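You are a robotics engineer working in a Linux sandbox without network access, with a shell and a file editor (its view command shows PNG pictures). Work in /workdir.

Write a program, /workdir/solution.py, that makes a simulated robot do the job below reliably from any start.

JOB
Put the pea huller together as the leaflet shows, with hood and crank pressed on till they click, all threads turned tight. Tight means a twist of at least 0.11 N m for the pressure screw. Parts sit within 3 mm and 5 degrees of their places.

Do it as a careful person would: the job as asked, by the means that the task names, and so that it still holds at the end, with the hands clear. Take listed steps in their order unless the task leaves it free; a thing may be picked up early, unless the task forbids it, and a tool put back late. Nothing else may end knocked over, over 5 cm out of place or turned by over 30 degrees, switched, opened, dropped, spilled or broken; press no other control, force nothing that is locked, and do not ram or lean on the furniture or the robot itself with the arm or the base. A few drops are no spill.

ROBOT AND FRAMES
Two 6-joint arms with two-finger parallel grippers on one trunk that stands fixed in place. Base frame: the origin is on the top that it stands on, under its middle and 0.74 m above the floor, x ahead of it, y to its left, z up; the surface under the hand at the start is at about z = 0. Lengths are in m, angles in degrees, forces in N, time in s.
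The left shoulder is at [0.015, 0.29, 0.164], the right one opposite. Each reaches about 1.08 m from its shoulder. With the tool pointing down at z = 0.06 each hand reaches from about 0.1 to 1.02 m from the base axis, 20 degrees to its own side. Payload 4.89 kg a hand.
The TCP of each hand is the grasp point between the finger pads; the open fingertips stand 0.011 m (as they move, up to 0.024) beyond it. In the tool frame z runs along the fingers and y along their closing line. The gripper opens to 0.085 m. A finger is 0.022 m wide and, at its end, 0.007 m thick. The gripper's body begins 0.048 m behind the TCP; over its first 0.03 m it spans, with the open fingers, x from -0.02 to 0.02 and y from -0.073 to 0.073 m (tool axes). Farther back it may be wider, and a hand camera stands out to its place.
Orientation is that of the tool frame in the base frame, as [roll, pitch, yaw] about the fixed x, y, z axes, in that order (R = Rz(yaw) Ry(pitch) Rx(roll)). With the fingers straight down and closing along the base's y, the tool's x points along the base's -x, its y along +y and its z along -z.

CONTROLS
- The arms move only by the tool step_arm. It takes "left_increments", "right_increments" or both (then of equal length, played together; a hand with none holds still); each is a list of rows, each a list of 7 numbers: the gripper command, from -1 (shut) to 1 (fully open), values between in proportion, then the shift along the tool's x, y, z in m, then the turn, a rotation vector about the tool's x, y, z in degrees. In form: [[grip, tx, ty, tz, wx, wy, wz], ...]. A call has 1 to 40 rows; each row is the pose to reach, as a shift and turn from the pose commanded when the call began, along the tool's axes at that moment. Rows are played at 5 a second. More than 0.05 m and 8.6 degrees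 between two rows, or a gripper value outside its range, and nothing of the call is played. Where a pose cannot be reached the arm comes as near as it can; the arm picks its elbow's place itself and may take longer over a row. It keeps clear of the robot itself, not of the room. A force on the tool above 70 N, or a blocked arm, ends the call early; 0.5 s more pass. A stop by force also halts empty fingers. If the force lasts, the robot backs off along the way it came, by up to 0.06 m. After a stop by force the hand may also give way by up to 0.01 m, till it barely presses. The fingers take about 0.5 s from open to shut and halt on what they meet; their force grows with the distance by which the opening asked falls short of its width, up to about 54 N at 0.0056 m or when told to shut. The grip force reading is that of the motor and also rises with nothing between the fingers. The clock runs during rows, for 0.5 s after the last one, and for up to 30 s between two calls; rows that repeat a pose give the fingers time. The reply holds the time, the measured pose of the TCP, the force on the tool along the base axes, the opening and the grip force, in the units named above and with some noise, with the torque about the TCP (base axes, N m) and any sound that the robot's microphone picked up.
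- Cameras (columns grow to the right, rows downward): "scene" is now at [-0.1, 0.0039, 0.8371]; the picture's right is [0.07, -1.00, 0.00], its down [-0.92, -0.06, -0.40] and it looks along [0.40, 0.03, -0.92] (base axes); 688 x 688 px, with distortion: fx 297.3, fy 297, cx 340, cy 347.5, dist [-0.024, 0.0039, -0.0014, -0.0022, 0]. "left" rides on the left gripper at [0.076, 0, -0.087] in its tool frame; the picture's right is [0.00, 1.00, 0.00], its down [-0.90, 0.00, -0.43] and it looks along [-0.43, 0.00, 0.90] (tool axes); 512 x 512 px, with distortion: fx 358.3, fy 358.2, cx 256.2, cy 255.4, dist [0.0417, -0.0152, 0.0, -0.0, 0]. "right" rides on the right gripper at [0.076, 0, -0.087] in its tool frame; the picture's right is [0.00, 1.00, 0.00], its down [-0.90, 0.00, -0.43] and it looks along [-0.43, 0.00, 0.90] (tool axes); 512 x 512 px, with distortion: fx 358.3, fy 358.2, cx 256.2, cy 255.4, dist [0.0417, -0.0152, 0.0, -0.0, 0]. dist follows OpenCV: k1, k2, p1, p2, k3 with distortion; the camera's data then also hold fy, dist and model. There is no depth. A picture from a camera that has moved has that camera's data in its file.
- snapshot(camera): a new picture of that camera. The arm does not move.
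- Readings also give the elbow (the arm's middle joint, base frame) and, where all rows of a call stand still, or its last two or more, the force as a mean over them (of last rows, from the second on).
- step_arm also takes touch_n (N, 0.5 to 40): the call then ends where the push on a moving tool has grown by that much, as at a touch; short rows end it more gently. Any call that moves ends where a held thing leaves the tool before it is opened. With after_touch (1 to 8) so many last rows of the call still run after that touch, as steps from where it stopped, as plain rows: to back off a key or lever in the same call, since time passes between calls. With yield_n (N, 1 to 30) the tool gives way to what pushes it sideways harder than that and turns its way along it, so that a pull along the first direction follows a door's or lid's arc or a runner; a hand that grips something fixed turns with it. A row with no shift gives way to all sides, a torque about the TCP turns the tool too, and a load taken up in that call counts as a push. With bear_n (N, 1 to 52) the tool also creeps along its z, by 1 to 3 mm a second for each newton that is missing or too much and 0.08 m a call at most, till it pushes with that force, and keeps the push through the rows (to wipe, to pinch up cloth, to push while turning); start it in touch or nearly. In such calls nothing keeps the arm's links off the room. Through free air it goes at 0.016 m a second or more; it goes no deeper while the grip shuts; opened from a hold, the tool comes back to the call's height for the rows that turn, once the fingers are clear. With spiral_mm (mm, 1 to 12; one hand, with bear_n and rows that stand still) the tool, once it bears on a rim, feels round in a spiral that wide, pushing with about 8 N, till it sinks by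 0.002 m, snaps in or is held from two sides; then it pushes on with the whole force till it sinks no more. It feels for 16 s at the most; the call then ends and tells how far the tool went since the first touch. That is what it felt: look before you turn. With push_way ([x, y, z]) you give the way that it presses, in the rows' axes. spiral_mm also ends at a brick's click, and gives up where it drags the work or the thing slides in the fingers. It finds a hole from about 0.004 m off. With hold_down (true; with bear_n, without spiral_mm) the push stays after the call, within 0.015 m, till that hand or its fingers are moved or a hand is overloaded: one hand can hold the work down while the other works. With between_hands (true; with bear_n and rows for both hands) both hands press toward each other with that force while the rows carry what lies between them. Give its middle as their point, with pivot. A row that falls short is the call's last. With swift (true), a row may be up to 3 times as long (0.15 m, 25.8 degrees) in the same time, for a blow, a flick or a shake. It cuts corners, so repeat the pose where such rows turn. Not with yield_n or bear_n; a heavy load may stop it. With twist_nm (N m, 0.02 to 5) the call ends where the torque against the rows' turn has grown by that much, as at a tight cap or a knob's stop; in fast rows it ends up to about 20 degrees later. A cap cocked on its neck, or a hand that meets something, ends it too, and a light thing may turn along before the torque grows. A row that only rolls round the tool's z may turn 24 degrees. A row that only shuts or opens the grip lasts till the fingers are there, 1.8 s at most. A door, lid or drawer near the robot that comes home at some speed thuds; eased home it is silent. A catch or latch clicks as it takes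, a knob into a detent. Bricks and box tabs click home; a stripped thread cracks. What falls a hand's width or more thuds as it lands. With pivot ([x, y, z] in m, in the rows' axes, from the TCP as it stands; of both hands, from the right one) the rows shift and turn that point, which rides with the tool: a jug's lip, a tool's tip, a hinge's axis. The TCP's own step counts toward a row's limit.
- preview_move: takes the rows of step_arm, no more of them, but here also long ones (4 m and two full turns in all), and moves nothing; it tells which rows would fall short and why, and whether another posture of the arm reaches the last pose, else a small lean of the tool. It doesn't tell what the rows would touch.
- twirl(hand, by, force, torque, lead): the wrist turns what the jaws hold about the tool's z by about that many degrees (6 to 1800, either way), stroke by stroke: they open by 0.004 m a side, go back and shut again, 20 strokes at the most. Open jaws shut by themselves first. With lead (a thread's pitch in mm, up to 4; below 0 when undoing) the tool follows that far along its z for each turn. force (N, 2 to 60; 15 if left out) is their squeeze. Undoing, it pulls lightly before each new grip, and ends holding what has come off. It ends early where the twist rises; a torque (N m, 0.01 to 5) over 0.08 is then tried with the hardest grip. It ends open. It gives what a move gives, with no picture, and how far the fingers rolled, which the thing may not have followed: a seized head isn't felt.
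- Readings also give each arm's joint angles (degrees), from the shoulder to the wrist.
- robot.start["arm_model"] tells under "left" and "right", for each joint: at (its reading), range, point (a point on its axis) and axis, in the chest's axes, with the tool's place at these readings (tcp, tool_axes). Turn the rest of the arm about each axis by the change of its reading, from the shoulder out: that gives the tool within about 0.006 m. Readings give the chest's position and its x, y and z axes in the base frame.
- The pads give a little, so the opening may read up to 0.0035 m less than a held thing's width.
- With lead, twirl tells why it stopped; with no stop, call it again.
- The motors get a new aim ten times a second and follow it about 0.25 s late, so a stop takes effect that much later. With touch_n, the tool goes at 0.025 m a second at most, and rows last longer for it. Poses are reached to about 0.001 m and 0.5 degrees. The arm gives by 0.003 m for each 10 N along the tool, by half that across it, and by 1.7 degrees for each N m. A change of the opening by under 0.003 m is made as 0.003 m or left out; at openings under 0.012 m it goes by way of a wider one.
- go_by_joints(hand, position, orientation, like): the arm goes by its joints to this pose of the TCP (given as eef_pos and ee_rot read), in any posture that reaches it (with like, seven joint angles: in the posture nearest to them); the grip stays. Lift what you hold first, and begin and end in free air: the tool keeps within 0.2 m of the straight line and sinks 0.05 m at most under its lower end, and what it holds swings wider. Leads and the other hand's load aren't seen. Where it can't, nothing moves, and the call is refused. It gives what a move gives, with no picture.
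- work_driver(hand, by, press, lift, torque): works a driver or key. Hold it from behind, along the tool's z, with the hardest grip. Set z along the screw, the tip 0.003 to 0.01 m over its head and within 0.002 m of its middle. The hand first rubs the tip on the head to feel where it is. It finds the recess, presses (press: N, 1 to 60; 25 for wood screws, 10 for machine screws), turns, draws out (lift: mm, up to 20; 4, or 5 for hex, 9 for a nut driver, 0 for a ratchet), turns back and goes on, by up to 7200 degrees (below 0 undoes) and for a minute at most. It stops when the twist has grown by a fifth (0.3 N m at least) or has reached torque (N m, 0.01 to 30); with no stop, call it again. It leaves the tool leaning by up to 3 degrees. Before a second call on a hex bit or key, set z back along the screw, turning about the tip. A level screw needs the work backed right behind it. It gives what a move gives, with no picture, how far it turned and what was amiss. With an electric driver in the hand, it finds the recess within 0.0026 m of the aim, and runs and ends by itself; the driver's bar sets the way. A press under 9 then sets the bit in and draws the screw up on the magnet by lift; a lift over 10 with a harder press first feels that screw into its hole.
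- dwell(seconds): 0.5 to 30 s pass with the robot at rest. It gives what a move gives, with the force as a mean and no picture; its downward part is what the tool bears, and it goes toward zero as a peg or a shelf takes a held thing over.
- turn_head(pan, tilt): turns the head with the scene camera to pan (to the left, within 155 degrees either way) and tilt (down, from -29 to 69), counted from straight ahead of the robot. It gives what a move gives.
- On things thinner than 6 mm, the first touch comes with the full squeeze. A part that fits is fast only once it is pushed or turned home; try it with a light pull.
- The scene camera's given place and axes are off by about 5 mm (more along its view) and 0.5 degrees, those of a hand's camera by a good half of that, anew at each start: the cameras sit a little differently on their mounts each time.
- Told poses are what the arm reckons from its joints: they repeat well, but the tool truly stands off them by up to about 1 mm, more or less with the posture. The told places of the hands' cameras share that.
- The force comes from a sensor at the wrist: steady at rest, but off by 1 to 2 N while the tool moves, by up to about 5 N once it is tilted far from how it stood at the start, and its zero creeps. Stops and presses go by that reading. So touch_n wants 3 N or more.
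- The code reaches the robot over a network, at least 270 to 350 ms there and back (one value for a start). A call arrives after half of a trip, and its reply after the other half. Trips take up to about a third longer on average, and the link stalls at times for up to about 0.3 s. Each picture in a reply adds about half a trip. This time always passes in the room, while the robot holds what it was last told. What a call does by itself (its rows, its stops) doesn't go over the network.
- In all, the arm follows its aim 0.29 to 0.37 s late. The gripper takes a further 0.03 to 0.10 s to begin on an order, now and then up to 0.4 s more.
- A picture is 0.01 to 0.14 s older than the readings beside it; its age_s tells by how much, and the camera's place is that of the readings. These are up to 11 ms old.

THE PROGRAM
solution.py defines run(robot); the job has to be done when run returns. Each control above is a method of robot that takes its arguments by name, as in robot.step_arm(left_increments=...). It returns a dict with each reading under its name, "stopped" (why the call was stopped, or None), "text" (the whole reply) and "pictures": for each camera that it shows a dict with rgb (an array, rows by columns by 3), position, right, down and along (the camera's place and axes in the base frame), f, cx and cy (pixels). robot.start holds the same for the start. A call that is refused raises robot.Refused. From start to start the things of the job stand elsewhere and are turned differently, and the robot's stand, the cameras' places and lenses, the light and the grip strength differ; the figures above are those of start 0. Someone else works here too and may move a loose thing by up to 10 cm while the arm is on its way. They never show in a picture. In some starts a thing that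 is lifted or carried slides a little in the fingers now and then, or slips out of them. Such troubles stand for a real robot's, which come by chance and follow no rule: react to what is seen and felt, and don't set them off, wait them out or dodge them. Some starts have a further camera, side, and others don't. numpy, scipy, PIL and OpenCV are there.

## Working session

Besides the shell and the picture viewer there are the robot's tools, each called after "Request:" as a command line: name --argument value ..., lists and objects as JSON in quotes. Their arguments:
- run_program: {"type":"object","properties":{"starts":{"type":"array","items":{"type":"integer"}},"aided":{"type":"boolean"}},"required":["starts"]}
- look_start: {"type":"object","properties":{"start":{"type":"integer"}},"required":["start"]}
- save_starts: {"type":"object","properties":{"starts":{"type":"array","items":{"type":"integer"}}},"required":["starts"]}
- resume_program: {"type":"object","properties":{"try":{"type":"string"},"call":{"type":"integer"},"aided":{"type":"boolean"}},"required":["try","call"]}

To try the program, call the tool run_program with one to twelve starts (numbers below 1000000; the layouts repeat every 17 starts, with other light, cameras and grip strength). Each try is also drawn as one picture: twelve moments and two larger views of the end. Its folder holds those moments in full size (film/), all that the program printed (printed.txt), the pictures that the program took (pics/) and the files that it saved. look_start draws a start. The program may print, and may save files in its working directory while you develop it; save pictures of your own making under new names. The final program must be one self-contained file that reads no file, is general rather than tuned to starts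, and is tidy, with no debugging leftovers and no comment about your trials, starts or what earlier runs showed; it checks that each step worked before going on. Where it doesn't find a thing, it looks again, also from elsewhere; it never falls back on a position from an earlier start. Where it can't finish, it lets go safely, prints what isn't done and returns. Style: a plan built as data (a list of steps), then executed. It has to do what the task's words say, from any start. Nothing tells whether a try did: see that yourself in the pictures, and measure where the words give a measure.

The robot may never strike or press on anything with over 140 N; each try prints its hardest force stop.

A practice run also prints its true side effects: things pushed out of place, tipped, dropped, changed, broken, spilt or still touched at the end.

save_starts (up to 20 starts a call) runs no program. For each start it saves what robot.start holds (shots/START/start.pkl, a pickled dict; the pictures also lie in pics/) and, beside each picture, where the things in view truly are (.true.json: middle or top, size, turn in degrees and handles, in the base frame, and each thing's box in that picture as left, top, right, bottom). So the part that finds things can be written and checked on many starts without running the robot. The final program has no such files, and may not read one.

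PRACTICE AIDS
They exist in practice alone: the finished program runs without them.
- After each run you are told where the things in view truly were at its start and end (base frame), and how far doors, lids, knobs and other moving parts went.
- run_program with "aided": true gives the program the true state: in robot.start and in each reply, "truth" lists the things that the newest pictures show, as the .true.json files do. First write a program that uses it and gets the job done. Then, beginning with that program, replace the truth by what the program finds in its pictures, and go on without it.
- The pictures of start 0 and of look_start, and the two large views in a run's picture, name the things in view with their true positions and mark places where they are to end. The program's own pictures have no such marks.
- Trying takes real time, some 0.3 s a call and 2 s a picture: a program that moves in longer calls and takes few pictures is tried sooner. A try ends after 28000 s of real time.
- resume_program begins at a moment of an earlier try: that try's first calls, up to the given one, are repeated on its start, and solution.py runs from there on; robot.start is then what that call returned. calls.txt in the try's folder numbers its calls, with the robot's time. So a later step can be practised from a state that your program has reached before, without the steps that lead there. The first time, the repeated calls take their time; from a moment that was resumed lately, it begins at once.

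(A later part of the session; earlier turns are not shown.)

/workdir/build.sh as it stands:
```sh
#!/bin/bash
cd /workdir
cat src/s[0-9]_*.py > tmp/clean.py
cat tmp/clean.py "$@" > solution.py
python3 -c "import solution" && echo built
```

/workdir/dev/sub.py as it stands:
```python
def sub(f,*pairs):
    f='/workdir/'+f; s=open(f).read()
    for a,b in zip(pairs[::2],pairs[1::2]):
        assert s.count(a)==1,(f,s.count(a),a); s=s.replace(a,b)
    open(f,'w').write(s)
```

```bash
cd /workdir && cat src/s7_scene.py
```

```text
# ---------------------------------------------------------------- knowing where things are

class Missing(Exception):
    """A thing that no view shows."""


# Places of the hand (x, y to its own side, z), with the bearing and the lean of its camera.
TOURS = ([(400, 520, 330, 0, -20), (400, 170, 330, 0, -20), (170, 170, 330, 0, -20)],
         [(330, 0, 300, 0, 0), (150, 200, 300, -90, -10), (330, 330, 300, 90, 0), (150, 700, 330, 0, -25),
          (-50, 200, 330, 0, -20)])
# Bearing, lean and distance.
FRAME_VIEWS = (-150, 0, 300), (-90, 20, 360), (-45, 10, 280), (0, -10, 490), (0, 0, 320), (45, 10, 280), (90, 20, 360), (150, 0, 300)


def facing(point, look, lean, distance):
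    """The tool pose from which the camera has a point in view at a distance, clear of the fingers."""
    return tool(*point, look, lean) @ pose(*-CAMERA[:3, 3]) @ CAMERA @ pose(0, 0.1 * distance, -distance) @ inv(CAMERA)


class Scene:
    def __init__(self, robot):
        self.sounds, self.things = [], []
        self.arms = [Arm(robot, side, self.sounds) for side in ("right", "left")]
        self.arm, self.table = self.arms[0], None

    def bodies(self, *but):
        return [(thing.shape, thing.T) for thing in self.things if thing not in but]

    def obstacles(self, *but):
        return self.bodies(*but) + [(ROBOT, np.eye(4)), (WALL, pose(self.table[1, 0]))]

    def free_height(self, hanging=25):
        """The height at which the TCP passes over the huller with something hanging below it."""
        tops = [thing.shape.heights(thing.T)[1] for thing in self.things if thing.kind != "leaflet"]
        return max([140, *tops]) + 30 + hanging

    def use(self, arm):
        for other in self.arms:
            if other is not arm:
                other.park()
        self.arm = arm

    def visit(self, T):
        self.arm.asked_opening = self.arm.WIDEST
        self.arm.travel(T, self.free_height())
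        return self.arm.look()

    def visit_all(self, poses):
        return [self.visit(T) for T in poses if self.arm.can_reach([T], self.free_height())]

    def tour(self, arm, places):
        self.use(arm)
        return self.visit_all([tool(x, arm.sign * y, z, arm.sign * look, lean) for x, y, z, look, lean in places])

    def tours(self, places):
        return [view for arm in sorted(self.arms, key=lambda arm: arm is not self.arm) for view in self.tour(arm, places)]

    def search(self, kind, views, *but):
        return Search(SHAPES[kind], views, self.bodies(*but), self.table)

    def note(self, kind, views):
        """Adds a thing that stands upright in the views."""
        found = self.search(kind, views).find(stances_of(kind)[:1])
        if found.convincing:
            self.things.append(Thing(kind, found))
        return found.convincing

    def survey(self):
        """Both arms look over the table and measure the frame; then all that shows is noted."""
        views, spots = [], np.zeros((0, 2))
        for arm in self.arms:
            own = self.tour(arm, TOURS[0])
            spots = np.vstack([spots, measure_table(arm, own)])
            self.table = np.percentile(spots, (0.05, 99.95), axis=0) + [[-5], [5]]
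            views += own
            if not (self.things or self.note("frame", views) or self.note("frame", self.tour(arm, TOURS[1]))):
                raise Missing("the frame was not found")
            views += self.measure_frame()
        missing = [kind for kind in STOCK if not self.note(kind, views)]
        if missing:
            views += self.tours(TOURS[1])
            for kind in missing:
                self.note(kind, views)

    def measure_frame(self):
        """Views of the frame from all sides tell where it stands for this arm, and how its camera sits."""
        arm, frame = self.arm, self.things[0]
        poses = [frame.T @ facing((-30, 0, 70), *view) for view in FRAME_VIEWS]
        views = self.visit_all(sorted((T for T in poses if arm.effort(T) < np.inf), key=lambda T: arm.posture(T)[2]))
        arm.frame, agreed = calibrate(arm, frame.T, views)
        if len(views) < 2 or agreed < 0.5:
            raise Trouble("the frame could not be measured")
        frame.T = arm.frame
        return views

    def look_around(self, point, distance, count, *but):
        """Slanted views of a point from different sides, as near and as unhindered as there is room for."""
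        cloud, bodies, options, views = point + 14 * np.vstack([np.eye(3), -np.eye(3)[:2]]), self.obstacles(), [], []
        for arm, look, (lean, price), extra in product(self.arms, range(0, 360, 45), ((15, 0), (-10, 0.7)), (0, 60, 120)):
            T = facing(point, look, lean, distance + extra)
            if arm.effort(T) < np.inf and arm.room(T, arm.WIDEST, bodies) > 20:
                eye = apply(T, CAMERA[:3, 3])
                blind = hidden(eye, cloud, [*self.obstacles(*but), (UPPER_ARM, arm.links(T)[0])]).mean()
                options.append([price + extra / 100 + 0.3 * arm.effort(T) + 4 * blind, arm, T, unit(eye - point)])
        while options and len(views) < count:
            options.sort(key=lambda option: option[0] + 1.5 * (option[1] is not self.arm))
            _, arm, T, way = options.pop(0)
            self.use(arm)
            if arm.can_reach([T], self.free_height()):
                views.append(self.visit(T))
                for option in options:
                    option[0] += max(3 - 3.3 * norm(option[3] - way), 0)
        return views

    def sight(self, kind, views, seats, around=None):
        """The best pose of a part in the views: in its seat, lying on the table or anywhere else."""
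        search = self.search(kind, views)
        seated = [search.refine(self.arm.frame @ seat, True, 0) for seat in seats]
        return search.find(stances_of(kind), True, around, known=seated)

    def seek(self, kind, seats, point=None):
        """Looks for a part round a point and then all over the table, and examines the likeliest spot closely."""
        rounds = [lambda: self.look_around(point, 340, 2)] if point is not None else []
        rounds += [lambda places=places: self.tours(places) for places in TOURS]
        for look in rounds:
            views, spot = look(), None
            for close in False, True, True:
                views = self.look_around(spot, 170 + SHAPES[kind].radius, 3) if close else views
                found = self.sight(kind, views, seats, spot) if views else None
                if found is None or found.colour < 0.2:
                    break
                if close and found.convincing:
                    self.things.append(Thing(kind, found, views))
                    return self.things[-1]
                spot = apply(found.T, SHAPES[kind].centre)
        raise Missing(f"the {kind} was not found")

    def confirm(self, part, view, leeway, rivals=False):
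        """Measures a part anew; it has to lie as it was thought to, and no rival pose may suit the view better."""
        search = self.search(part.kind, [view], part)
        T = self.search(part.kind, [view, *part.views[:2]], part).refine(part.T, True).T if part.aloft else part.T
        found = search.refine(T, doubt=-0.2)
        if not found.convincing or part.shape.mismatch(found.T, part.T) > leeway:
            raise Trouble("it does not lie where it was seen")
        if rivals:
            rival = search.find(stances_of(part.kind), False, part.centre, 30, [found])
            if part.shape.mismatch(rival.T, found.T) > 3:
                raise Trouble("it may lie another way round")
        part.T = T if part.aloft else found.T

    def sits(self, part, views):
        """Whether the views show a fitted part in its place."""
        seat = self.arm.frame @ part.step.settled
        T, edges = fit(part.shape, seat, views, (2,) * 6, others=self.bodies(part))
        return agreement(edges) > 0.5 and part.shape.mismatch(T, seat) < 4
```

```bash
cd /workdir && cat src/s8_job.py
```

```text
# ---------------------------------------------------------------- handling the parts

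Place = namedtuple("Place", "T way force short cost regrips", defaults=(5, 8, 0, 0))
Choice = namedtuple("Choice", "arm start index grip spread place")
Hold = namedtuple("Hold", "T sag")

# How much wider than a part the fingers open, the least room round the hand, and the price of making do with that.
SQUEEZES = (18, 6, 0), (18, 1.5, 0.7), (9, 1, 1.8)
RELEASE = 11
NUDGES = (0, 0), (1.2, 0), (-1.2, 0), (0, 1.2), (0, -1.2), (0, 0)
PUSHES = 16, 24, 32, 40, 46, 52, 52
TORQUE, PITCH = 0.2, 2.0


class Job(Scene):
    def __init__(self, robot):
        super().__init__(robot)
        self.failures = Counter()

    def shifted(self, T, offset):
        """T, shifted along the frame's axes."""
        return pose(*self.arm.frame[:3, :3] @ offset) @ T

    # -------- where a part can go

    def seats(self, part, step, arm):
        """The places of a part in the huller; only the nearest one if the part is almost there."""
        seats = [arm.frame @ seat @ twin for seat in step.seats for twin in KINDS[part.kind].twins]
        if self.at_seat(part, step):
            seats = [min(seats, key=lambda T: apart(T, part.T)[1])]
        way = step.way[-1:] if self.at_seat(part, step) else step.way
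        return [Place(T, [self.shifted(T, offset) for offset in way], step.force, step.short) for T in seats]

    def at_seat(self, part, step):
        seats = [self.arm.frame @ seat @ twin for seat in step.seats for twin in KINDS[part.kind].twins]
        return any(gap < 28 and turn < 25 for gap, turn in (apart(T, part.T) for T in seats))

    def spots(self, part, arm):
        """Free places on the table, the cheaper the nearer to upright they bring a part."""
        grid = np.mgrid[120:421:20, -420:421:20, 10:11].reshape(3, -1).T
        free = np.min([shape.distance(apply(inv(T), grid)) for shape, T in self.obstacles(part)], 0) - part.shape.radius
        price = (60 - free).clip(0) / 20 + norm(grid - part.centre, axis=1) / 300 + np.abs(grid[:, 1]) / 300
        price[(free < 5) | (np.abs(norm(grid[:, :2] - arm.shoulder, axis=1) - 480) > 180)] = np.inf
        places = []
        for _ in range(3):
            k = np.argmin(price)
            for stance, regrips in KINDS[part.kind].stances:
                centred = pose(*-apply(stance, part.shape.centre)[:2]) @ stance
                for T in [pose(*grid[k, :2], 0, yaw) @ centred for yaw in range(0, 360, 30)]:
                    places.append(Place(T, [pose(z=25) @ T], cost=price[k] + 15 * regrips, regrips=regrips))
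            price[norm(grid - grid[k], axis=1) < 90] = np.inf
        return places

    def options(self, part, T, places, dearest=np.inf):
        """For a part at T: the arms, grips and places that leave room for the hand, the easiest first."""
        kind, bodies = KINDS[part.kind], self.obstacles(part)
        starts, grips, options = T @ kind.twins, np.array([grip.T for grip in kind.grips]), []
        for arm in [arm for arm in self.arms if places[arm]]:
            picks = arm.effort(starts[:, None] @ grips) + 0.5 * (arm is not self.arm)
            puts = arm.effort(np.array([place.T for place in places[arm]])[:, None] @ grips)
            puts += [[place.cost] for place in places[arm]]
            for g in [g for g, grip in enumerate(kind.grips) if grip.cost < dearest]:
                for s, p in product(np.argsort(picks[:, g])[:9], np.argsort(puts[:, g])[:40]):
                    cost = picks[s, g] + puts[p, g] + kind.grips[g].cost + 0.6 * self.failures[part.kind, arm, g]
                    options += [(cost + extra, arm, g, s, p, *rest) for *rest, extra in SQUEEZES if cost < np.inf]

        @lru_cache(maxsize=None)
        def pick_room(arm, g, s, spread):
            T, width = starts[s] @ grips[g], kind.grips[g].width
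            stages = (0, width), (0, width + spread), (-45, width + spread + 10), (-110, arm.WIDEST)
            return least(arm.room(T @ pose(z=z), min(opening, arm.WIDEST), bodies) for z, opening in stages)

        @lru_cache(maxsize=None)
        def put_room(arm, g, p):
            T, width = places[arm][p].T @ grips[g], kind.grips[g].width
            stages = (0, width), (0, width + RELEASE), (-45, width + RELEASE)
            return least(arm.room(T @ pose(z=z), opening, bodies) for z, opening in stages)

        for _, arm, g, s, p, spread, margin in sorted(options, key=lambda option: option[0]):
            if pick_room(arm, g, s, spread) > margin and straddles(part.kind, g, spread) and put_room(arm, g, p) > 0.5:
                yield Choice(arm, starts[s], g, kind.grips[g], spread, places[arm][p])

    def choose(self, part, places, dearest=np.inf):
        """The easiest option that the arm can reach and that is no dead end, or None."""
        known = {}

        def once(key, test):
            return known[key] if key in known else known.setdefault(key, test())

        def leads_on(place):
            better = {arm: [other for other in places[arm] if other.regrips < place.regrips] for arm in self.arms}
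            return place.regrips == 0 or any(self.options(part, place.T, better))

        def reaches(arm, poses, hanging):
            self.use(arm)
            return arm.can_reach(poses, self.free_height(hanging))

        for choice in self.options(part, part.T, places, dearest):
            arm, place, grip = choice.arm, choice.place, choice.grip.T
            down, into = [choice.start @ grip @ pose(z=z) for z in (-110, 0)], [T @ grip for T in (*place.way, place.T)]
            if (once(place.T.tobytes(), lambda: leads_on(place))
                    and once((arm, down[-1].tobytes()), lambda: reaches(arm, down, 25))
                    and once((arm, into[-1].tobytes()), lambda: reaches(arm, into, 50))):
                return choice
            if len(known) > 80:
                break
        return None

    # -------- moving a part

    def pick(self, part, grip, spread):
        """Looks at the part twice on the way down and grips it."""
        arm = self.arm
        self.confirm(part, self.visit(part.T @ grip.T @ pose(z=-110)), 10, rivals=not part.views)
        arm.asked_opening = grip.width + spread + 10
        arm.go(part.T @ grip.T @ pose(z=-45))
        self.confirm(part, arm.look(), 3)
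        arm.asked_opening, T = grip.width + spread, part.T @ grip.T
        arm.go(T @ pose(z=-38), within=0.8)
        if arm.feel(T, 8, pace=5) > 2:
            raise Trouble("the fingers met something on their way down")
        arm.grasp(grip.width)
        held = twist(step_between(arm.T, T) * (1, 0, 1, 0, 1, 0)) @ inv(grip.T)
        return Hold(held, self.sag(part, held))

    def sag(self, part, held):
        """How much farther out between the pads the part shows than it is taken to be."""
        view = self.arm.look()
        T, _ = fit(part.shape, view.hand @ held, [view], (0, 0, 6, 0, 0, 0), view.hand, reaches=(10, 6, 4, 3, 2, 2))
        return (inv(view.hand) @ T - held)[2, 3]

    def in_hand(self, part, hold):
        """The part's pose in the hand, corrected if it has slid since it was gripped."""
        slide = self.sag(part, hold.T) - hold.sag
        return pose(z=slide) @ hold.T if slide > 1.2 else hold.T

    def carry(self, part, held, way):
        """Lifts the part, carries it over everything and goes along the way."""
        arm = self.arm
        if arm.feel(pose(z=25) @ arm.aim, 15, pace=8) > 10:
            raise Trouble("it is caught on something")
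        hanging = max(T[2, 3] - part.shape.heights(T @ held)[0] for T in (arm.T, way[0] @ inv(held)))
        arm.travel(way[0] @ inv(held), self.free_height(max(hanging, 30)))
        for T in way[1:]:
            arm.go(T @ inv(held), pace=20)

    def lower(self, part, hold, place):
        """Moves the part into its place by touch, trying a little to each side if it sticks."""
        arm, held, gate = self.arm, hold.T, place.way[-1]
        inward = unit(place.T[:3, 3] - gate[:3, 3])
        for a, b in NUDGES:
            nudge = pose(a, b, 0) if abs(inward[2]) > 0.5 else pose(a, 0, b)
            if apart(arm.T @ held, gate)[0] < 8:
                held = self.in_hand(part, hold)
                arm.go(nudge @ gate @ inv(held), pace=10, within=0.6)
            if arm.feel(pose(*3 * inward) @ nudge @ place.T @ inv(held), place.force) - 3 < place.short:
                part.T = arm.T @ held
                return
            arm.go(nudge @ gate @ inv(held), pace=10, within=4)
        raise Trouble("it did not go into its place")

    def move(self, part, choice, lift=True):
        """Brings a part to a place and keeps hold of it; one that will not go in is put back."""
        self.use(choice.arm)
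        self.failures[part.kind, choice.arm, choice.index] += 1
        part.T = choice.start
        hold = self.pick(part, choice.grip, choice.spread)
        back = Place(part.T, [pose(z=25) @ part.T], short=np.inf)
        self.things.remove(part)
        try:
            if lift:
                self.carry(part, hold.T, choice.place.way)
            self.lower(part, hold, choice.place)
        except Trouble:
            if lift and self.arm.holding:
                self.carry(part, hold.T, back.way)
                self.lower(part, hold, back)
            raise
        self.failures[part.kind, choice.arm, choice.index] -= 1
        self.things.append(part)
        part.aloft, part.views = False, []

    def bring(self, part, step):
        """Brings a part into the huller, by way of the table where no one grip does that."""
        for _ in range(5):
            near, seats = self.at_seat(part, step), {arm: self.seats(part, step, arm) for arm in self.arms}
            choice = (near or not part.aloft) and self.choose(part, seats, MAKESHIFT)
            if choice:
                self.move(part, choice, lift=not near)
                return choice.grip
            choice = self.choose(part, {arm: self.spots(part, arm) for arm in self.arms})
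            if not choice:
                break
            self.move(part, choice)
            self.arm.let_go(choice.grip.width + RELEASE)
        raise Trouble("no grip reaches it")

    # -------- the ways to finish a step

    def approach(self, part, poses, opening, onward=(0, 0, 0)):
        """Stops short of the easiest of some tool poses, given in the frame, that leaves room to shift onward."""
        bodies = self.obstacles(part)
        options = [(arm.effort(T) + apart(arm.T, T)[1] / 100 + 2 * (arm is not self.arm), arm, T)
                   for arm in self.arms for T in arm.frame @ np.array(poses)]
        for effort, arm, T in sorted(options, key=lambda option: option[0]):
            ends = [T, self.shifted(T, onward)]
            if effort < np.inf and least(arm.room(end, opening, bodies) for end in ends) > 1:
                self.use(arm)
                if arm.can_reach([T @ pose(z=-35), *ends], self.free_height()):
                    if apart(arm.T, T)[0] > 60 or apart(arm.T, T)[1] > 30:
                        arm.travel(T @ pose(z=-35), self.free_height())
                    arm.grip(opening)
                    arm.go(T @ pose(z=-30), within=0.8)
                    return T
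        raise Trouble("no hand gets at it")

    def press(self, way):
        """Pushes harder and harder till the part is heard to click home."""
        way = self.arm.frame[:3, :3] @ way
        for force in PUSHES:
            if self.sounds[-1:] in (["snap"], ["click"]):
                break
            self.arm.bear(way, force)
        self.arm.bear(way, 2)
        if self.sounds[-1:] not in (["snap"], ["click"]):
            raise Trouble("it did not click")

    def set_down(self, part, step, grip):
        self.arm.let_go(grip.width + RELEASE)

    def snap_hood(self, part, step, grip):
        """Presses on the middle of the hood with the fingertips."""
        self.arm.let_go(grip.width + RELEASE)
        top = part.shape.heights(step.settled)[1] + fingertip(0)
        T = self.approach(part, [tool(0, 0, top, look) for look in range(0, 360, 90)], 0)
        self.arm.feel(pose(z=-4) @ T, 5, pace=4)
        self.press((0, 0, -1))
        self.arm.go(pose(z=40) @ T, pace=10, within=4)

    def tighten(self, part, step, grip):
        """Turns a screw in by its knob, gripped straight from above, till it is tight."""
        knob = tool(*step.settled[:2, 3], part.T[2, 3] + 15.5 + fingertip(25.4))
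        if tilt(self.arm.T) > 2 or apart(self.arm.T, self.arm.frame @ knob)[0] > 2.5:
            self.arm.let_go(grip.width + RELEASE)
            T = self.approach(part, [knob @ pose(yaw=yaw) for yaw in range(0, 360, 45)], 44)
            self.arm.feel(T, 8, pace=5)
            self.arm.grasp(25.4)
        tight = any(self.arm.twirl(TORQUE, PITCH) for _ in range(5))
        self.arm.let_go(44)
        if not tight:
            raise Trouble("it did not turn tight")

    def snap_crank(self, part, step, grip):
        """Pushes the crank home, then leads its handle round with a fingertip till it hangs down."""
        self.press((0, 1, 0))
        self.arm.let_go(grip.width + RELEASE)
        spoke = (inv(self.arm.frame) @ part.T)[:3, 0]
        start = np.degrees(np.arctan2(spoke[0], -spoke[2]))
        side = np.copysign(1, start)
        angles = np.linspace(start + 5 * side, 2 * side, int(abs(start) / 5) + 2)
        tips = [apply(step.settled @ pose(pitch=-angle), (55, -50, 10 * side)) + (7.2 * side, 0, 0) for angle in angles]
        poses = [tool(*tips[0], 90, lean) @ pose(z=-fingertip(0)) for lean in (15, 25, 35)]
        T = self.approach(part, poses, 0, tips[-1] - tips[0])
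        self.arm.feel(T, 8, pace=5)
        self.arm.play([self.shifted(T, tip - tips[0]) for tip in tips + tips[-1:]], touch_n=20)
        self.arm.go(self.shifted(self.arm.aim, (5 * side, 0, 0)) @ pose(z=-45), pace=15, within=4)

    # -------- one step of the plan

    def in_place(self, part):
        """Looks at a fitted part from two sides and, in doubt, from more."""
        distance = 170 + part.shape.radius
        return any(self.sits(part, self.look_around(part.centre, distance, count, part)) for count in (2, 3))

    def back_off(self):
        """Lets go and draws the hand up, as far as it goes."""
        arm = self.arm
        with suppress(Trouble):
            arm.grip(min(arm.opening + RELEASE, arm.WIDEST))
        with suppress(Trouble):
            arm.play(line(arm.aim, arm.aim @ pose(z=-30), pace=10))
        with suppress(Trouble):
            arm.play(line(arm.aim, at_height(arm.aim, max(arm.aim[2, 3], self.free_height()))))

    def perform(self, step, point=None):
        """Fits one part. After any trouble the part is sought afresh, starting where it was last known to be."""
        self.sounds.clear()
        finished = point is not None
        part = next((thing for thing in self.things if thing.kind == step.kind and not thing.step and not finished), None)
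        for _ in range(12):
            try:
                part = part or self.seek(step.kind, step.seats, point)
                if finished and part.shape.mismatch(part.T, self.arm.frame @ step.settled) < 3:
                    return part.fit(step, self.arm.frame)
                finished = False
                step.finish(self, part, step, self.bring(part, step))
                finished = True
                part.fit(step, self.arm.frame)
                if self.in_place(part):
                    return None
                raise Trouble("it does not sit in its place")
            except Trouble as trouble:
                print(f"The {step.kind}: {trouble}. Looking again.")
                if part:
                    point = part.centre if part in self.things else at_height(self.arm.T, 20)[:3, 3]
                self.things, part = [thing for thing in self.things if thing is not part], None
                self.back_off()
        raise Trouble(f"the {step.kind} could not be fitted")

    def review(self):
        """Looks the finished huller over, and fits again what has come out of its place."""
        views = self.look_around(apply(self.arm.frame, (-50, -20, 70)), 330, 2)
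        for part in [thing for thing in self.things if thing.step and thing.step.shows]:
            if not (self.sits(part, views) or self.in_place(part)):
                self.things.remove(part)
                self.perform(part.step, part.centre)

    def stand_down(self):
        self.back_off()
        for arm in sorted(self.arms, key=lambda arm: arm is not self.arm):
            try:
                arm.park()
            except Trouble as trouble:
                print(f"While clearing the hands: {trouble}.")


# ---------------------------------------------------------------- the plan

class Step:
    """A part, its seat in the frame, and the way there as offsets from the seat.

    It goes in with `force` and may stop `short` of the seat before `finish` takes over; then it lies as `settled`.
    `turns` are further angles about the rollers' axis at which it goes on; `shows` tells if it stays in sight.
    """

    def __init__(self, kind, seat, way, finish=Job.set_down, force=8, short=2.5, settled=None, turns=(), shows=True):
        self.kind, self.way, self.finish, self.force, self.short, self.shows = kind, way, finish, force, short, shows
        self.seats = [seat @ pose(pitch=turn) for turn in (0, *turns)]
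        self.settled = seat if settled is None else settled


PLAN = [
    Step("pan", pose(-67.7, 0, 8), [(-30, 0, 140), (-30, 0, 16), (0, 0, 14)], force=5),
    Step("white roller", pose(0, 0, 80), [(0, 0, 68)], shows=False),
    Step("black roller", pose(0, 0, 110), [(0, 0, 38)], shows=False),
    Step("block", pose(0, -57, 116), [(0, 0, 26)], shows=False),
    Step("block", pose(0, 57, 116), [(0, 0, 26)], shows=False),
    Step("chute", pose(-34, 0, 67.5), [(0, 0, 26)], settled=pose(-34, 0, 67.7, pitch=-3.2)),
    Step("hood", pose(0, 0, 128), [(0, 0, 26)], Job.snap_hood, short=3.5),
    Step("screw", pose(0, -57, 147), [(0, 0, 20)], Job.tighten, force=4, short=8),
    Step("screw", pose(0, 57, 147), [(0, 0, 20)], Job.tighten, force=4, short=8),
    Step("crank", pose(0, -71, 80), [(0, -26, 0)], Job.snap_crank, force=6, short=4,
         settled=pose(0, -71, 80, pitch=90), turns=range(15, 181, 15)),
]


def run(robot):
    job = Job(robot)
    try:
        job.survey()
        for step in PLAN:
            job.perform(step)
        job.review()
    except (Trouble, Missing) as trouble:
        done = [thing.step for thing in job.things]
        print(f"Stopped: {trouble}. Not done: {', '.join(step.kind for step in PLAN if step not in done) or 'the last check'}.")
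    job.stand_down()
```

```bash
cd /workdir && cat dev/plan.py dev/tmp1.py dev/drop.py dev/hook.py dev/sub.py dev/lg.sh; ls runs | tail -5; ls dev
```

```text
# offline: can a chain of grips bring a dropped part to its seat?
import sys,time,warnings,pickle,glob; sys.path.insert(0,'/workdir/tmp'); warnings.simplefilter('ignore')
from clean import *
np.set_printoptions(precision=0,suppress=True,linewidth=200)
class R:
    class Refused(Exception): pass
    start=pickle.load(open('/workdir/shots/1/start.pkl','rb'))
Arm.can_reach=lambda s,p,h: True; Arm.park=lambda s: None; Arm.let_go=lambda s,o: None
CH=[]
def move(self,part,c,lift=True):
    self.arm=c.arm; CH.append(f"w{c.grip.width:.0f}c{c.grip.cost:.0f}s{c.spread}t{tilt(c.start@c.grip.T):.0f}/{tilt(c.place.T@c.grip.T):.0f}"); part.T=c.place.T; part.aloft=False
Job.move=move
def scene(run,upto):
    d=pickle.load(open(sorted(glob.glob(f'/workdir/runs/{run}/v*pick*'))[0],'rb')); job=Job(R); job.table=d['table']
    job.things=[Thing(k,Sighting(T,False,0,0,0,0,0)) for k,T,f in d['things']]
    for a in job.arms: a.frame=job.things[0].T
    for step in PLAN:
        part=next(t for t in job.things if t.kind==step.kind and not t.step)
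        if step is upto: return job,part
        part.fit(step,job.arm.frame)
RUNS=[r.split('/')[-1] for r in sorted(glob.glob('/workdir/runs/02[234]*'))]
if __name__=='__main__':
    rng=np.random.default_rng(int(sys.argv[1]))
    for step in [s for s in PLAN if s.kind in sys.argv[3:] or len(sys.argv)<4]:
        for k,(stance,rg) in enumerate(KINDS[step.kind].stances):
            if rg==np.inf: continue
            ok=0; bad=[]; t0=time.time(); N=int(sys.argv[2])
            for n in range(N):
                run=rng.choice(RUNS); job,part=scene(run,step); c=part.centre
                while True:
                    part.T=pose(*(c[:2]+rng.normal(size=2)*70),0,rng.uniform(0,360))@stance
                    if clearance(part.shape,part.T,job.obstacles(part))>0 and part.centre[0]>-60: break
                CH.clear(); where=part.centre; gap=clearance(part.shape,part.T,job.obstacles(part))
                try: job.bring(part,step); ok+=1; last=list(CH)
                except Trouble: bad.append(f'{run[4:]}{where[:2]}gap{gap:.0f}n{len(CH)}')
            print(step.kind,k,f'{ok}/{N} {(time.time()-t0)/N:.1f}s',last if ok else '',*bad[:4],flush=True)
from plan import *
step=PLAN[7]; job,part=scene('024_start7',step); kind=KINDS['screw']
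part.T=pose(505,-400,0)@kind.stances[3][0]; arm=job.arms[0]
for si,(S,_) in enumerate(kind.stances):
    T=pose(505,-400,0)@S; out=[]
    for g,grip in enumerate(kind.grips):
        H=T@grip.T
        if g//3%2==0 and tilt(H)<66 and min(fingers_shape(round(grip.width+o)).heights(H)[0] for o in(0,9))>1.2 and PALM.heights(H)[0]>8: out.append(f"w{grip.width:.0f}a{g//6%24*15}v{g%3}t{tilt(H):.0f}{'' if straddles('screw',g,9) else 'X'}")
    print(si,*out)
t0=time.time(); print(any(job.options(part,part.T,{a:job.seats(part,step,a) for a in job.arms},3)),time.time()-t0)
P={a:job.spots(part,a) for a in job.arms}
for k,c in zip(range(3),job.options(part,part.T,P)): print(c.index,c.place.regrips,c.place.T[2],time.time()-t0)


# ======== fault injection: the hand opens on the way
DROPPED, RNG = Counter(), []
DROP_KINDS, DROP_CHANCE, DROP_UPTO = None, 0.8, 0.7
_carry = Job.carry
def carry(self, part, held, way):
    if not RNG: RNG.append(np.random.default_rng(int(time.time() * 1000) % 100000 + int(abs(self.things[1].T[0, 3]) * 1000)))
    rng, arm, key = RNG[0], self.arm, sum(t.step is not None for t in self.things)
    DROPPED[key] += 1
    if DROPPED[key] > 1 or rng.uniform() > DROP_CHANCE or (DROP_KINDS and part.kind not in DROP_KINDS): return _carry(self, part, held, way)
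    arm.feel(pose(z=25) @ arm.aim, 15, pace=8)
    hanging = max(T[2, 3] - part.shape.heights(T @ held)[0] for T in (arm.T, way[0] @ inv(held)))
    path = arm.route(way[0] @ inv(held), self.free_height(max(hanging, 30)))
    k = int(rng.integers(2, max(3, int(DROP_UPTO * len(path)))))
    arm.follow(path[:k])
    if arm.T[2, 3] > 150 and rng.uniform() < 0.5:
        arm.go(arm.aim @ pose(pitch=rng.uniform(-25, 25), roll=rng.uniform(-25, 25)), within=4); rest = [arm.aim] * 2
    else: rest = path[k:k + 2]
    print('  DROP', part.kind, arm.T[:3, 3].round(), show=True)
    arm.asked_opening, arm.holding = arm.opening + 8, 0
    arm.follow(rest + rest[-1:])
    raise Trouble('dropped')
Job.carry = carry
_print = print
def print(*a, show=False):
    if ': dropped' not in str(a[0]): _print(*a, show=show)


# ======== development hooks
import pickle, time, traceback, warnings
warnings.simplefilter('ignore', UserWarning)
np.set_printoptions(precision=1, suppress=True, linewidth=200)
LOG = {'n': 0, 'truth': [], 'all': {}, 'tag': 'survey', 'job': None, 't0': time.time()}
NAMES = {'pea pan': 'pan', 'white drive roller': 'white roller', 'black rubber roller': 'black roller', 'bearing block': 'block', 'feed chute': 'chute',
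         'huller hood': 'hood', 'pressure screw': 'screw', 'huller crank': 'crank', 'huller leaflet': 'leaflet', 'roller rest': 'roller rest', 'screw holder': 'screw holder'}
import builtins
LOGFILE = []
def print(*a, show=False):
    if not LOGFILE: LOGFILE.append(open('log.txt', 'w', buffering=1))
    builtins.print(*a, file=LOGFILE[0])
    if show or str(a[0]).startswith(('The ', 'Stopped', 'While')): builtins.print(*[str(x).split('; the commanded')[0].replace('. Looking again.', '')[:130] for x in a])
class Spy:
    def __init__(s, robot): s.r = robot; s.start = robot.start; s.Refused = robot.Refused; s.calls = 0
    def __getattr__(s, name):
        def call(**kw):
            s.calls += 1
            r = getattr(s.r, name)(**kw)
            if name == 'snapshot':
                LOG['truth'] = r.get('truth') or []; LOG['pic'] = r['pictures'][kw['camera']]
            elif name == 'preview_move':
                print(f'[{s.calls}] preview', r['text'][:230].replace('\n', ' '))
            else:
                h = kw.get('hand') or ('left' if 'left_increments' in kw else 'right')
                extra = [l.replace('the force on the tool changed by as much as was asked', 'TOUCH').split('; the commanded')[0][:150] for l in r['text'].split('\n') if not l.startswith(('left_', 'right_', 'clock', 'chest', 'head', 'left joints', 'right joints'))]
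                opts = {k: v for k, v in kw.items() if 'increments' not in k and k not in ('hand', 'push_way')}
                print(f"[{s.calls}] {r['clock']:.0f}s {h[0]} n{len(kw.get(h + '_increments', ()))} {opts or ''} {np.array(r[h + '_eef_pos']) * 1000} {np.array(r[h + '_ee_rot'])} F{np.array(r[h + '_wrist_force'])} w{r[h + '_gripper_width'] * 1000:.1f}/{r[h + '_gripper_force']:.0f}", *extra)
            return r
        return call
_look = Arm.look
def look(self):
    v = _look(self); job = LOG['job']; LOG['n'] += 1
    pic = {k: x for k, x in LOG['pic'].items() if k != 'rgb'}
    v.name = name = f"v{LOG['n']:03d}_{LOG['tag']}"
    pickle.dump({'pic': pic, 'png': cv2.imencode('.png', v.rgb)[1], 'truth': LOG['truth'], 'side': self.side, 'hand': self.T, 'opening': self.opening, 'mount': self.mount,
                 'things': [(t.kind, t.T, t.step is not None) for t in job.things], 'frame': self.frame, 'hue': self.table_hue, 'table': job.table}, open(name + '.pkl', 'wb'))
    v.truth = LOG['truth']
    print('  VIEW', name, *[f"{np.array(t['centre']) * 1000} y{t['yaw']:.0f} t{t['tilt']}" for t in v.truth if NAMES[t['name']].replace(' ', '') == name.split('_')[-1]])
    return v
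Arm.look = look
def tagged(name):
    f = getattr(Job, name)
    def g(self, *a, **k):
        old = LOG['tag']; kind = next((x.kind for x in a if hasattr(x, 'kind')), a[0] if a and isinstance(a[0], str) else '')
        LOG['tag'] = name + ('_' + kind.replace(' ', '') if kind else ''); print('>>', LOG['tag'], f"real {time.time() - LOG['t0']:.0f} cpu {time.process_time():.0f}")
        try:
            r = f(self, *a, **k)
            if name == 'choose' and r: print('  CHOICE', r.arm.side, 'w', r.grip.width, 'cost', r.grip.cost, 'spread', r.spread, 'tilts', np.array([tilt(r.start @ r.grip.T), tilt(r.place.T @ r.grip.T)]), 'to', ps(r.place.T))
            if name == 'in_hand' and r is not a[1].T: print('  SLID', kind, round((r - a[1].T)[2, 3], 1), show=True)
            if name == 'sag': print('  SAG', kind, round(r, 2))
            if name == 'sits' and not r: print('  NOT SITTING', kind, show=True)
            return r
        finally: LOG['tag'] = old
    setattr(Job, name, g)
def ps(T): return np.r_[T[:3, 3], Rotation.from_matrix(T[:3, :3]).as_euler('xyz', degrees=True)]
for n in ('measure_frame', 'pick', 'in_hand', 'sag', 'in_place', 'snap_crank', 'choose', 'lower', 'seek', 'review', 'sits', 'back_off', 'approach'):
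    if hasattr(Job, n): tagged(n)
_init = Job.__init__
def init(self, robot): LOG['job'] = self; _init(self, robot)
Job.__init__ = init
def nm(shape): return [n for n, s in SHAPES.items() if s is shape][0]
def sg(s): return f"{ps(s.T)} {'aloft ' if s.aloft else ''}a{s.agreement:.2f} e{s.support:.0f} c{s.colour:.2f} s{s.share:.2f} d{s.doubt:.2f}"
_fit = fit
def fit(shape, T, views, *a, **k):
    U, ag = _fit(shape, T, views, *a, **k)
    if not LOG.get('quiet'): print('  fit', nm(shape), ps(U), 'moved', step_between(T, U), f'mis {shape.mismatch(U, T):.1f} agree {agreement(ag):.2f}')
    return U, ag
_find, _best = Search.find, Search.best
def find(self, *a, **k):
    LOG['quiet'] = True
    try: r = _find(self, *a, **k)
    finally: LOG['quiet'] = False
    rest = [s for s in self.all if self.shape.mismatch(s.T, r.T) > 3]
    print('  BEST', nm(self.shape), sg(r), '| next', sg(_best(self, rest + [r._replace(doubt=9)])) if rest else '')
    return r
def best(self, ss): self.all = ss; return _best(self, ss)
Search.find, Search.best = find, best
_run = run
def run(robot):
    try: _run(Spy(robot))
    except Exception: print('EXC', traceback.format_exc()); print('EXC', traceback.format_exc()[-300:], show=True)
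    job = LOG['job']
    for a in job.arms: print('mount', a.side, step_between(CAMERA, a.mount), None if a.frame is None else ps(a.frame))
    print('real', round(time.time() - LOG['t0']), 'cpu', round(time.process_time()))
def sub(f,*pairs):
    f='/workdir/'+f; s=open(f).read()
    for a,b in zip(pairs[::2],pairs[1::2]):
        assert s.count(a)==1,(f,s.count(a),a); s=s.replace(a,b)
    open(f,'w').write(s)
#!/bin/bash
# lg.sh run pattern before after
grep -v "^>> find\|^>> choose\|^>> in_hand" /workdir/runs/$1/log.txt | grep -B${3:-10} -A${4:-2} "$2" | cut -c1-${5:-170} | sed 's/stopped in row \([0-9]*\) (\(left\|right\) hand):/stop\1/'
024_start11
024_start3
024_start5
024_start7
024_start9
acc.py
aided.py
bench.py
col.py
col2.py
data.py
dimfit.py
dims.py
drop.py
e1.py
e2.py
e3.py
e4.py
e5.py
e6.py
e7.py
e8.py
e9.py
f_frame.py
f_frame2.py
f_pads.py
f_parts.py
find.py
frame.fit
frame_left.fit
frame_right.fit
geo.py
h1.py
hook.py
kit.py
lg.sh
lib0.py
lib1.py
mont.py
plan.py
s1.py
score.py
score2.py
seek.py
show.py
sub.py
t1.py
t10.py
t11.py
t12.py
t2.py
t3.py
t4.py
t5.py
t6.py
t7.py
t8.py
t9.py
tb.py
tmp1.py
tri.py
ver.py
w1.py
x1.py
```

View /workdir/start0/pics/000_scene.png

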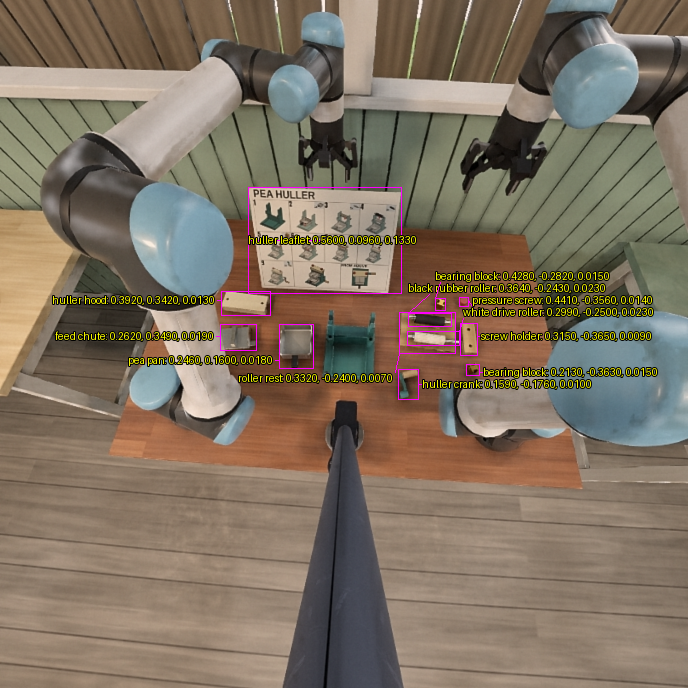

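```bash
cd /workdir/dev && export OMP_NUM_THREADS=1 OPENBLAS_NUM_THREADS=1 && python3 -c "
from sub import sub
sub('src/s6_parts.py','{(0, 0): 0, (62, 0): 1, (90, 0): 1, (180, 0): 2}','{(0, 0): 0, (0, 62): 1, (0, 90): 1, (0, 180): 2}')
" && cd .. && ./build.sh && cd dev && (timeout 500 python3 plan.py 1 5 screw > ../tmp/p1.txt 2>&1 & timeout 500 python3 plan.py 1 8 crank > ../tmp/p2.txt 2>&1; wait; cat ../tmp/p1.txt ../tmp/p2.txt)
```

```text
built
screw 0 5/5 0.1s ['w25c0s18t0/0']
screw 1 4/5 1.6s ['w25c0s18t2/60'] start9[ 262. -251.]gap2n0
screw 2 5/5 5.0s ['w25c0s18t0/0', 'w25c4s18t45/45', 'w25c0s18t0/0']
screw 3 5/5 4.6s ['w7c3s18t60/30', 'w25c4s18t45/45', 'w25c0s18t0/0']
screw 0 5/5 0.3s ['w25c0s18t0/0']
screw 1 5/5 0.6s ['w25c0s18t32/30']
screw 2 5/5 1.8s ['w25c4s18t30/60', 'w25c0s18t0/0']
screw 3 5/5 3.4s ['w7c3s18t60/30', 'w25c4s18t30/60', 'w25c0s18t0/0']
crank 0 8/8 0.2s ['w20c0s9t0/0']
crank 1 8/8 0.1s ['w20c0s18t0/0']
```

```bash
cd /workdir && ./build.sh dev/hook.py && df -h . | tail -1 && du -sh runs
```

```text
built
/dev/vda        252G  4.1G   78G   5% /
2.4G	runs
```

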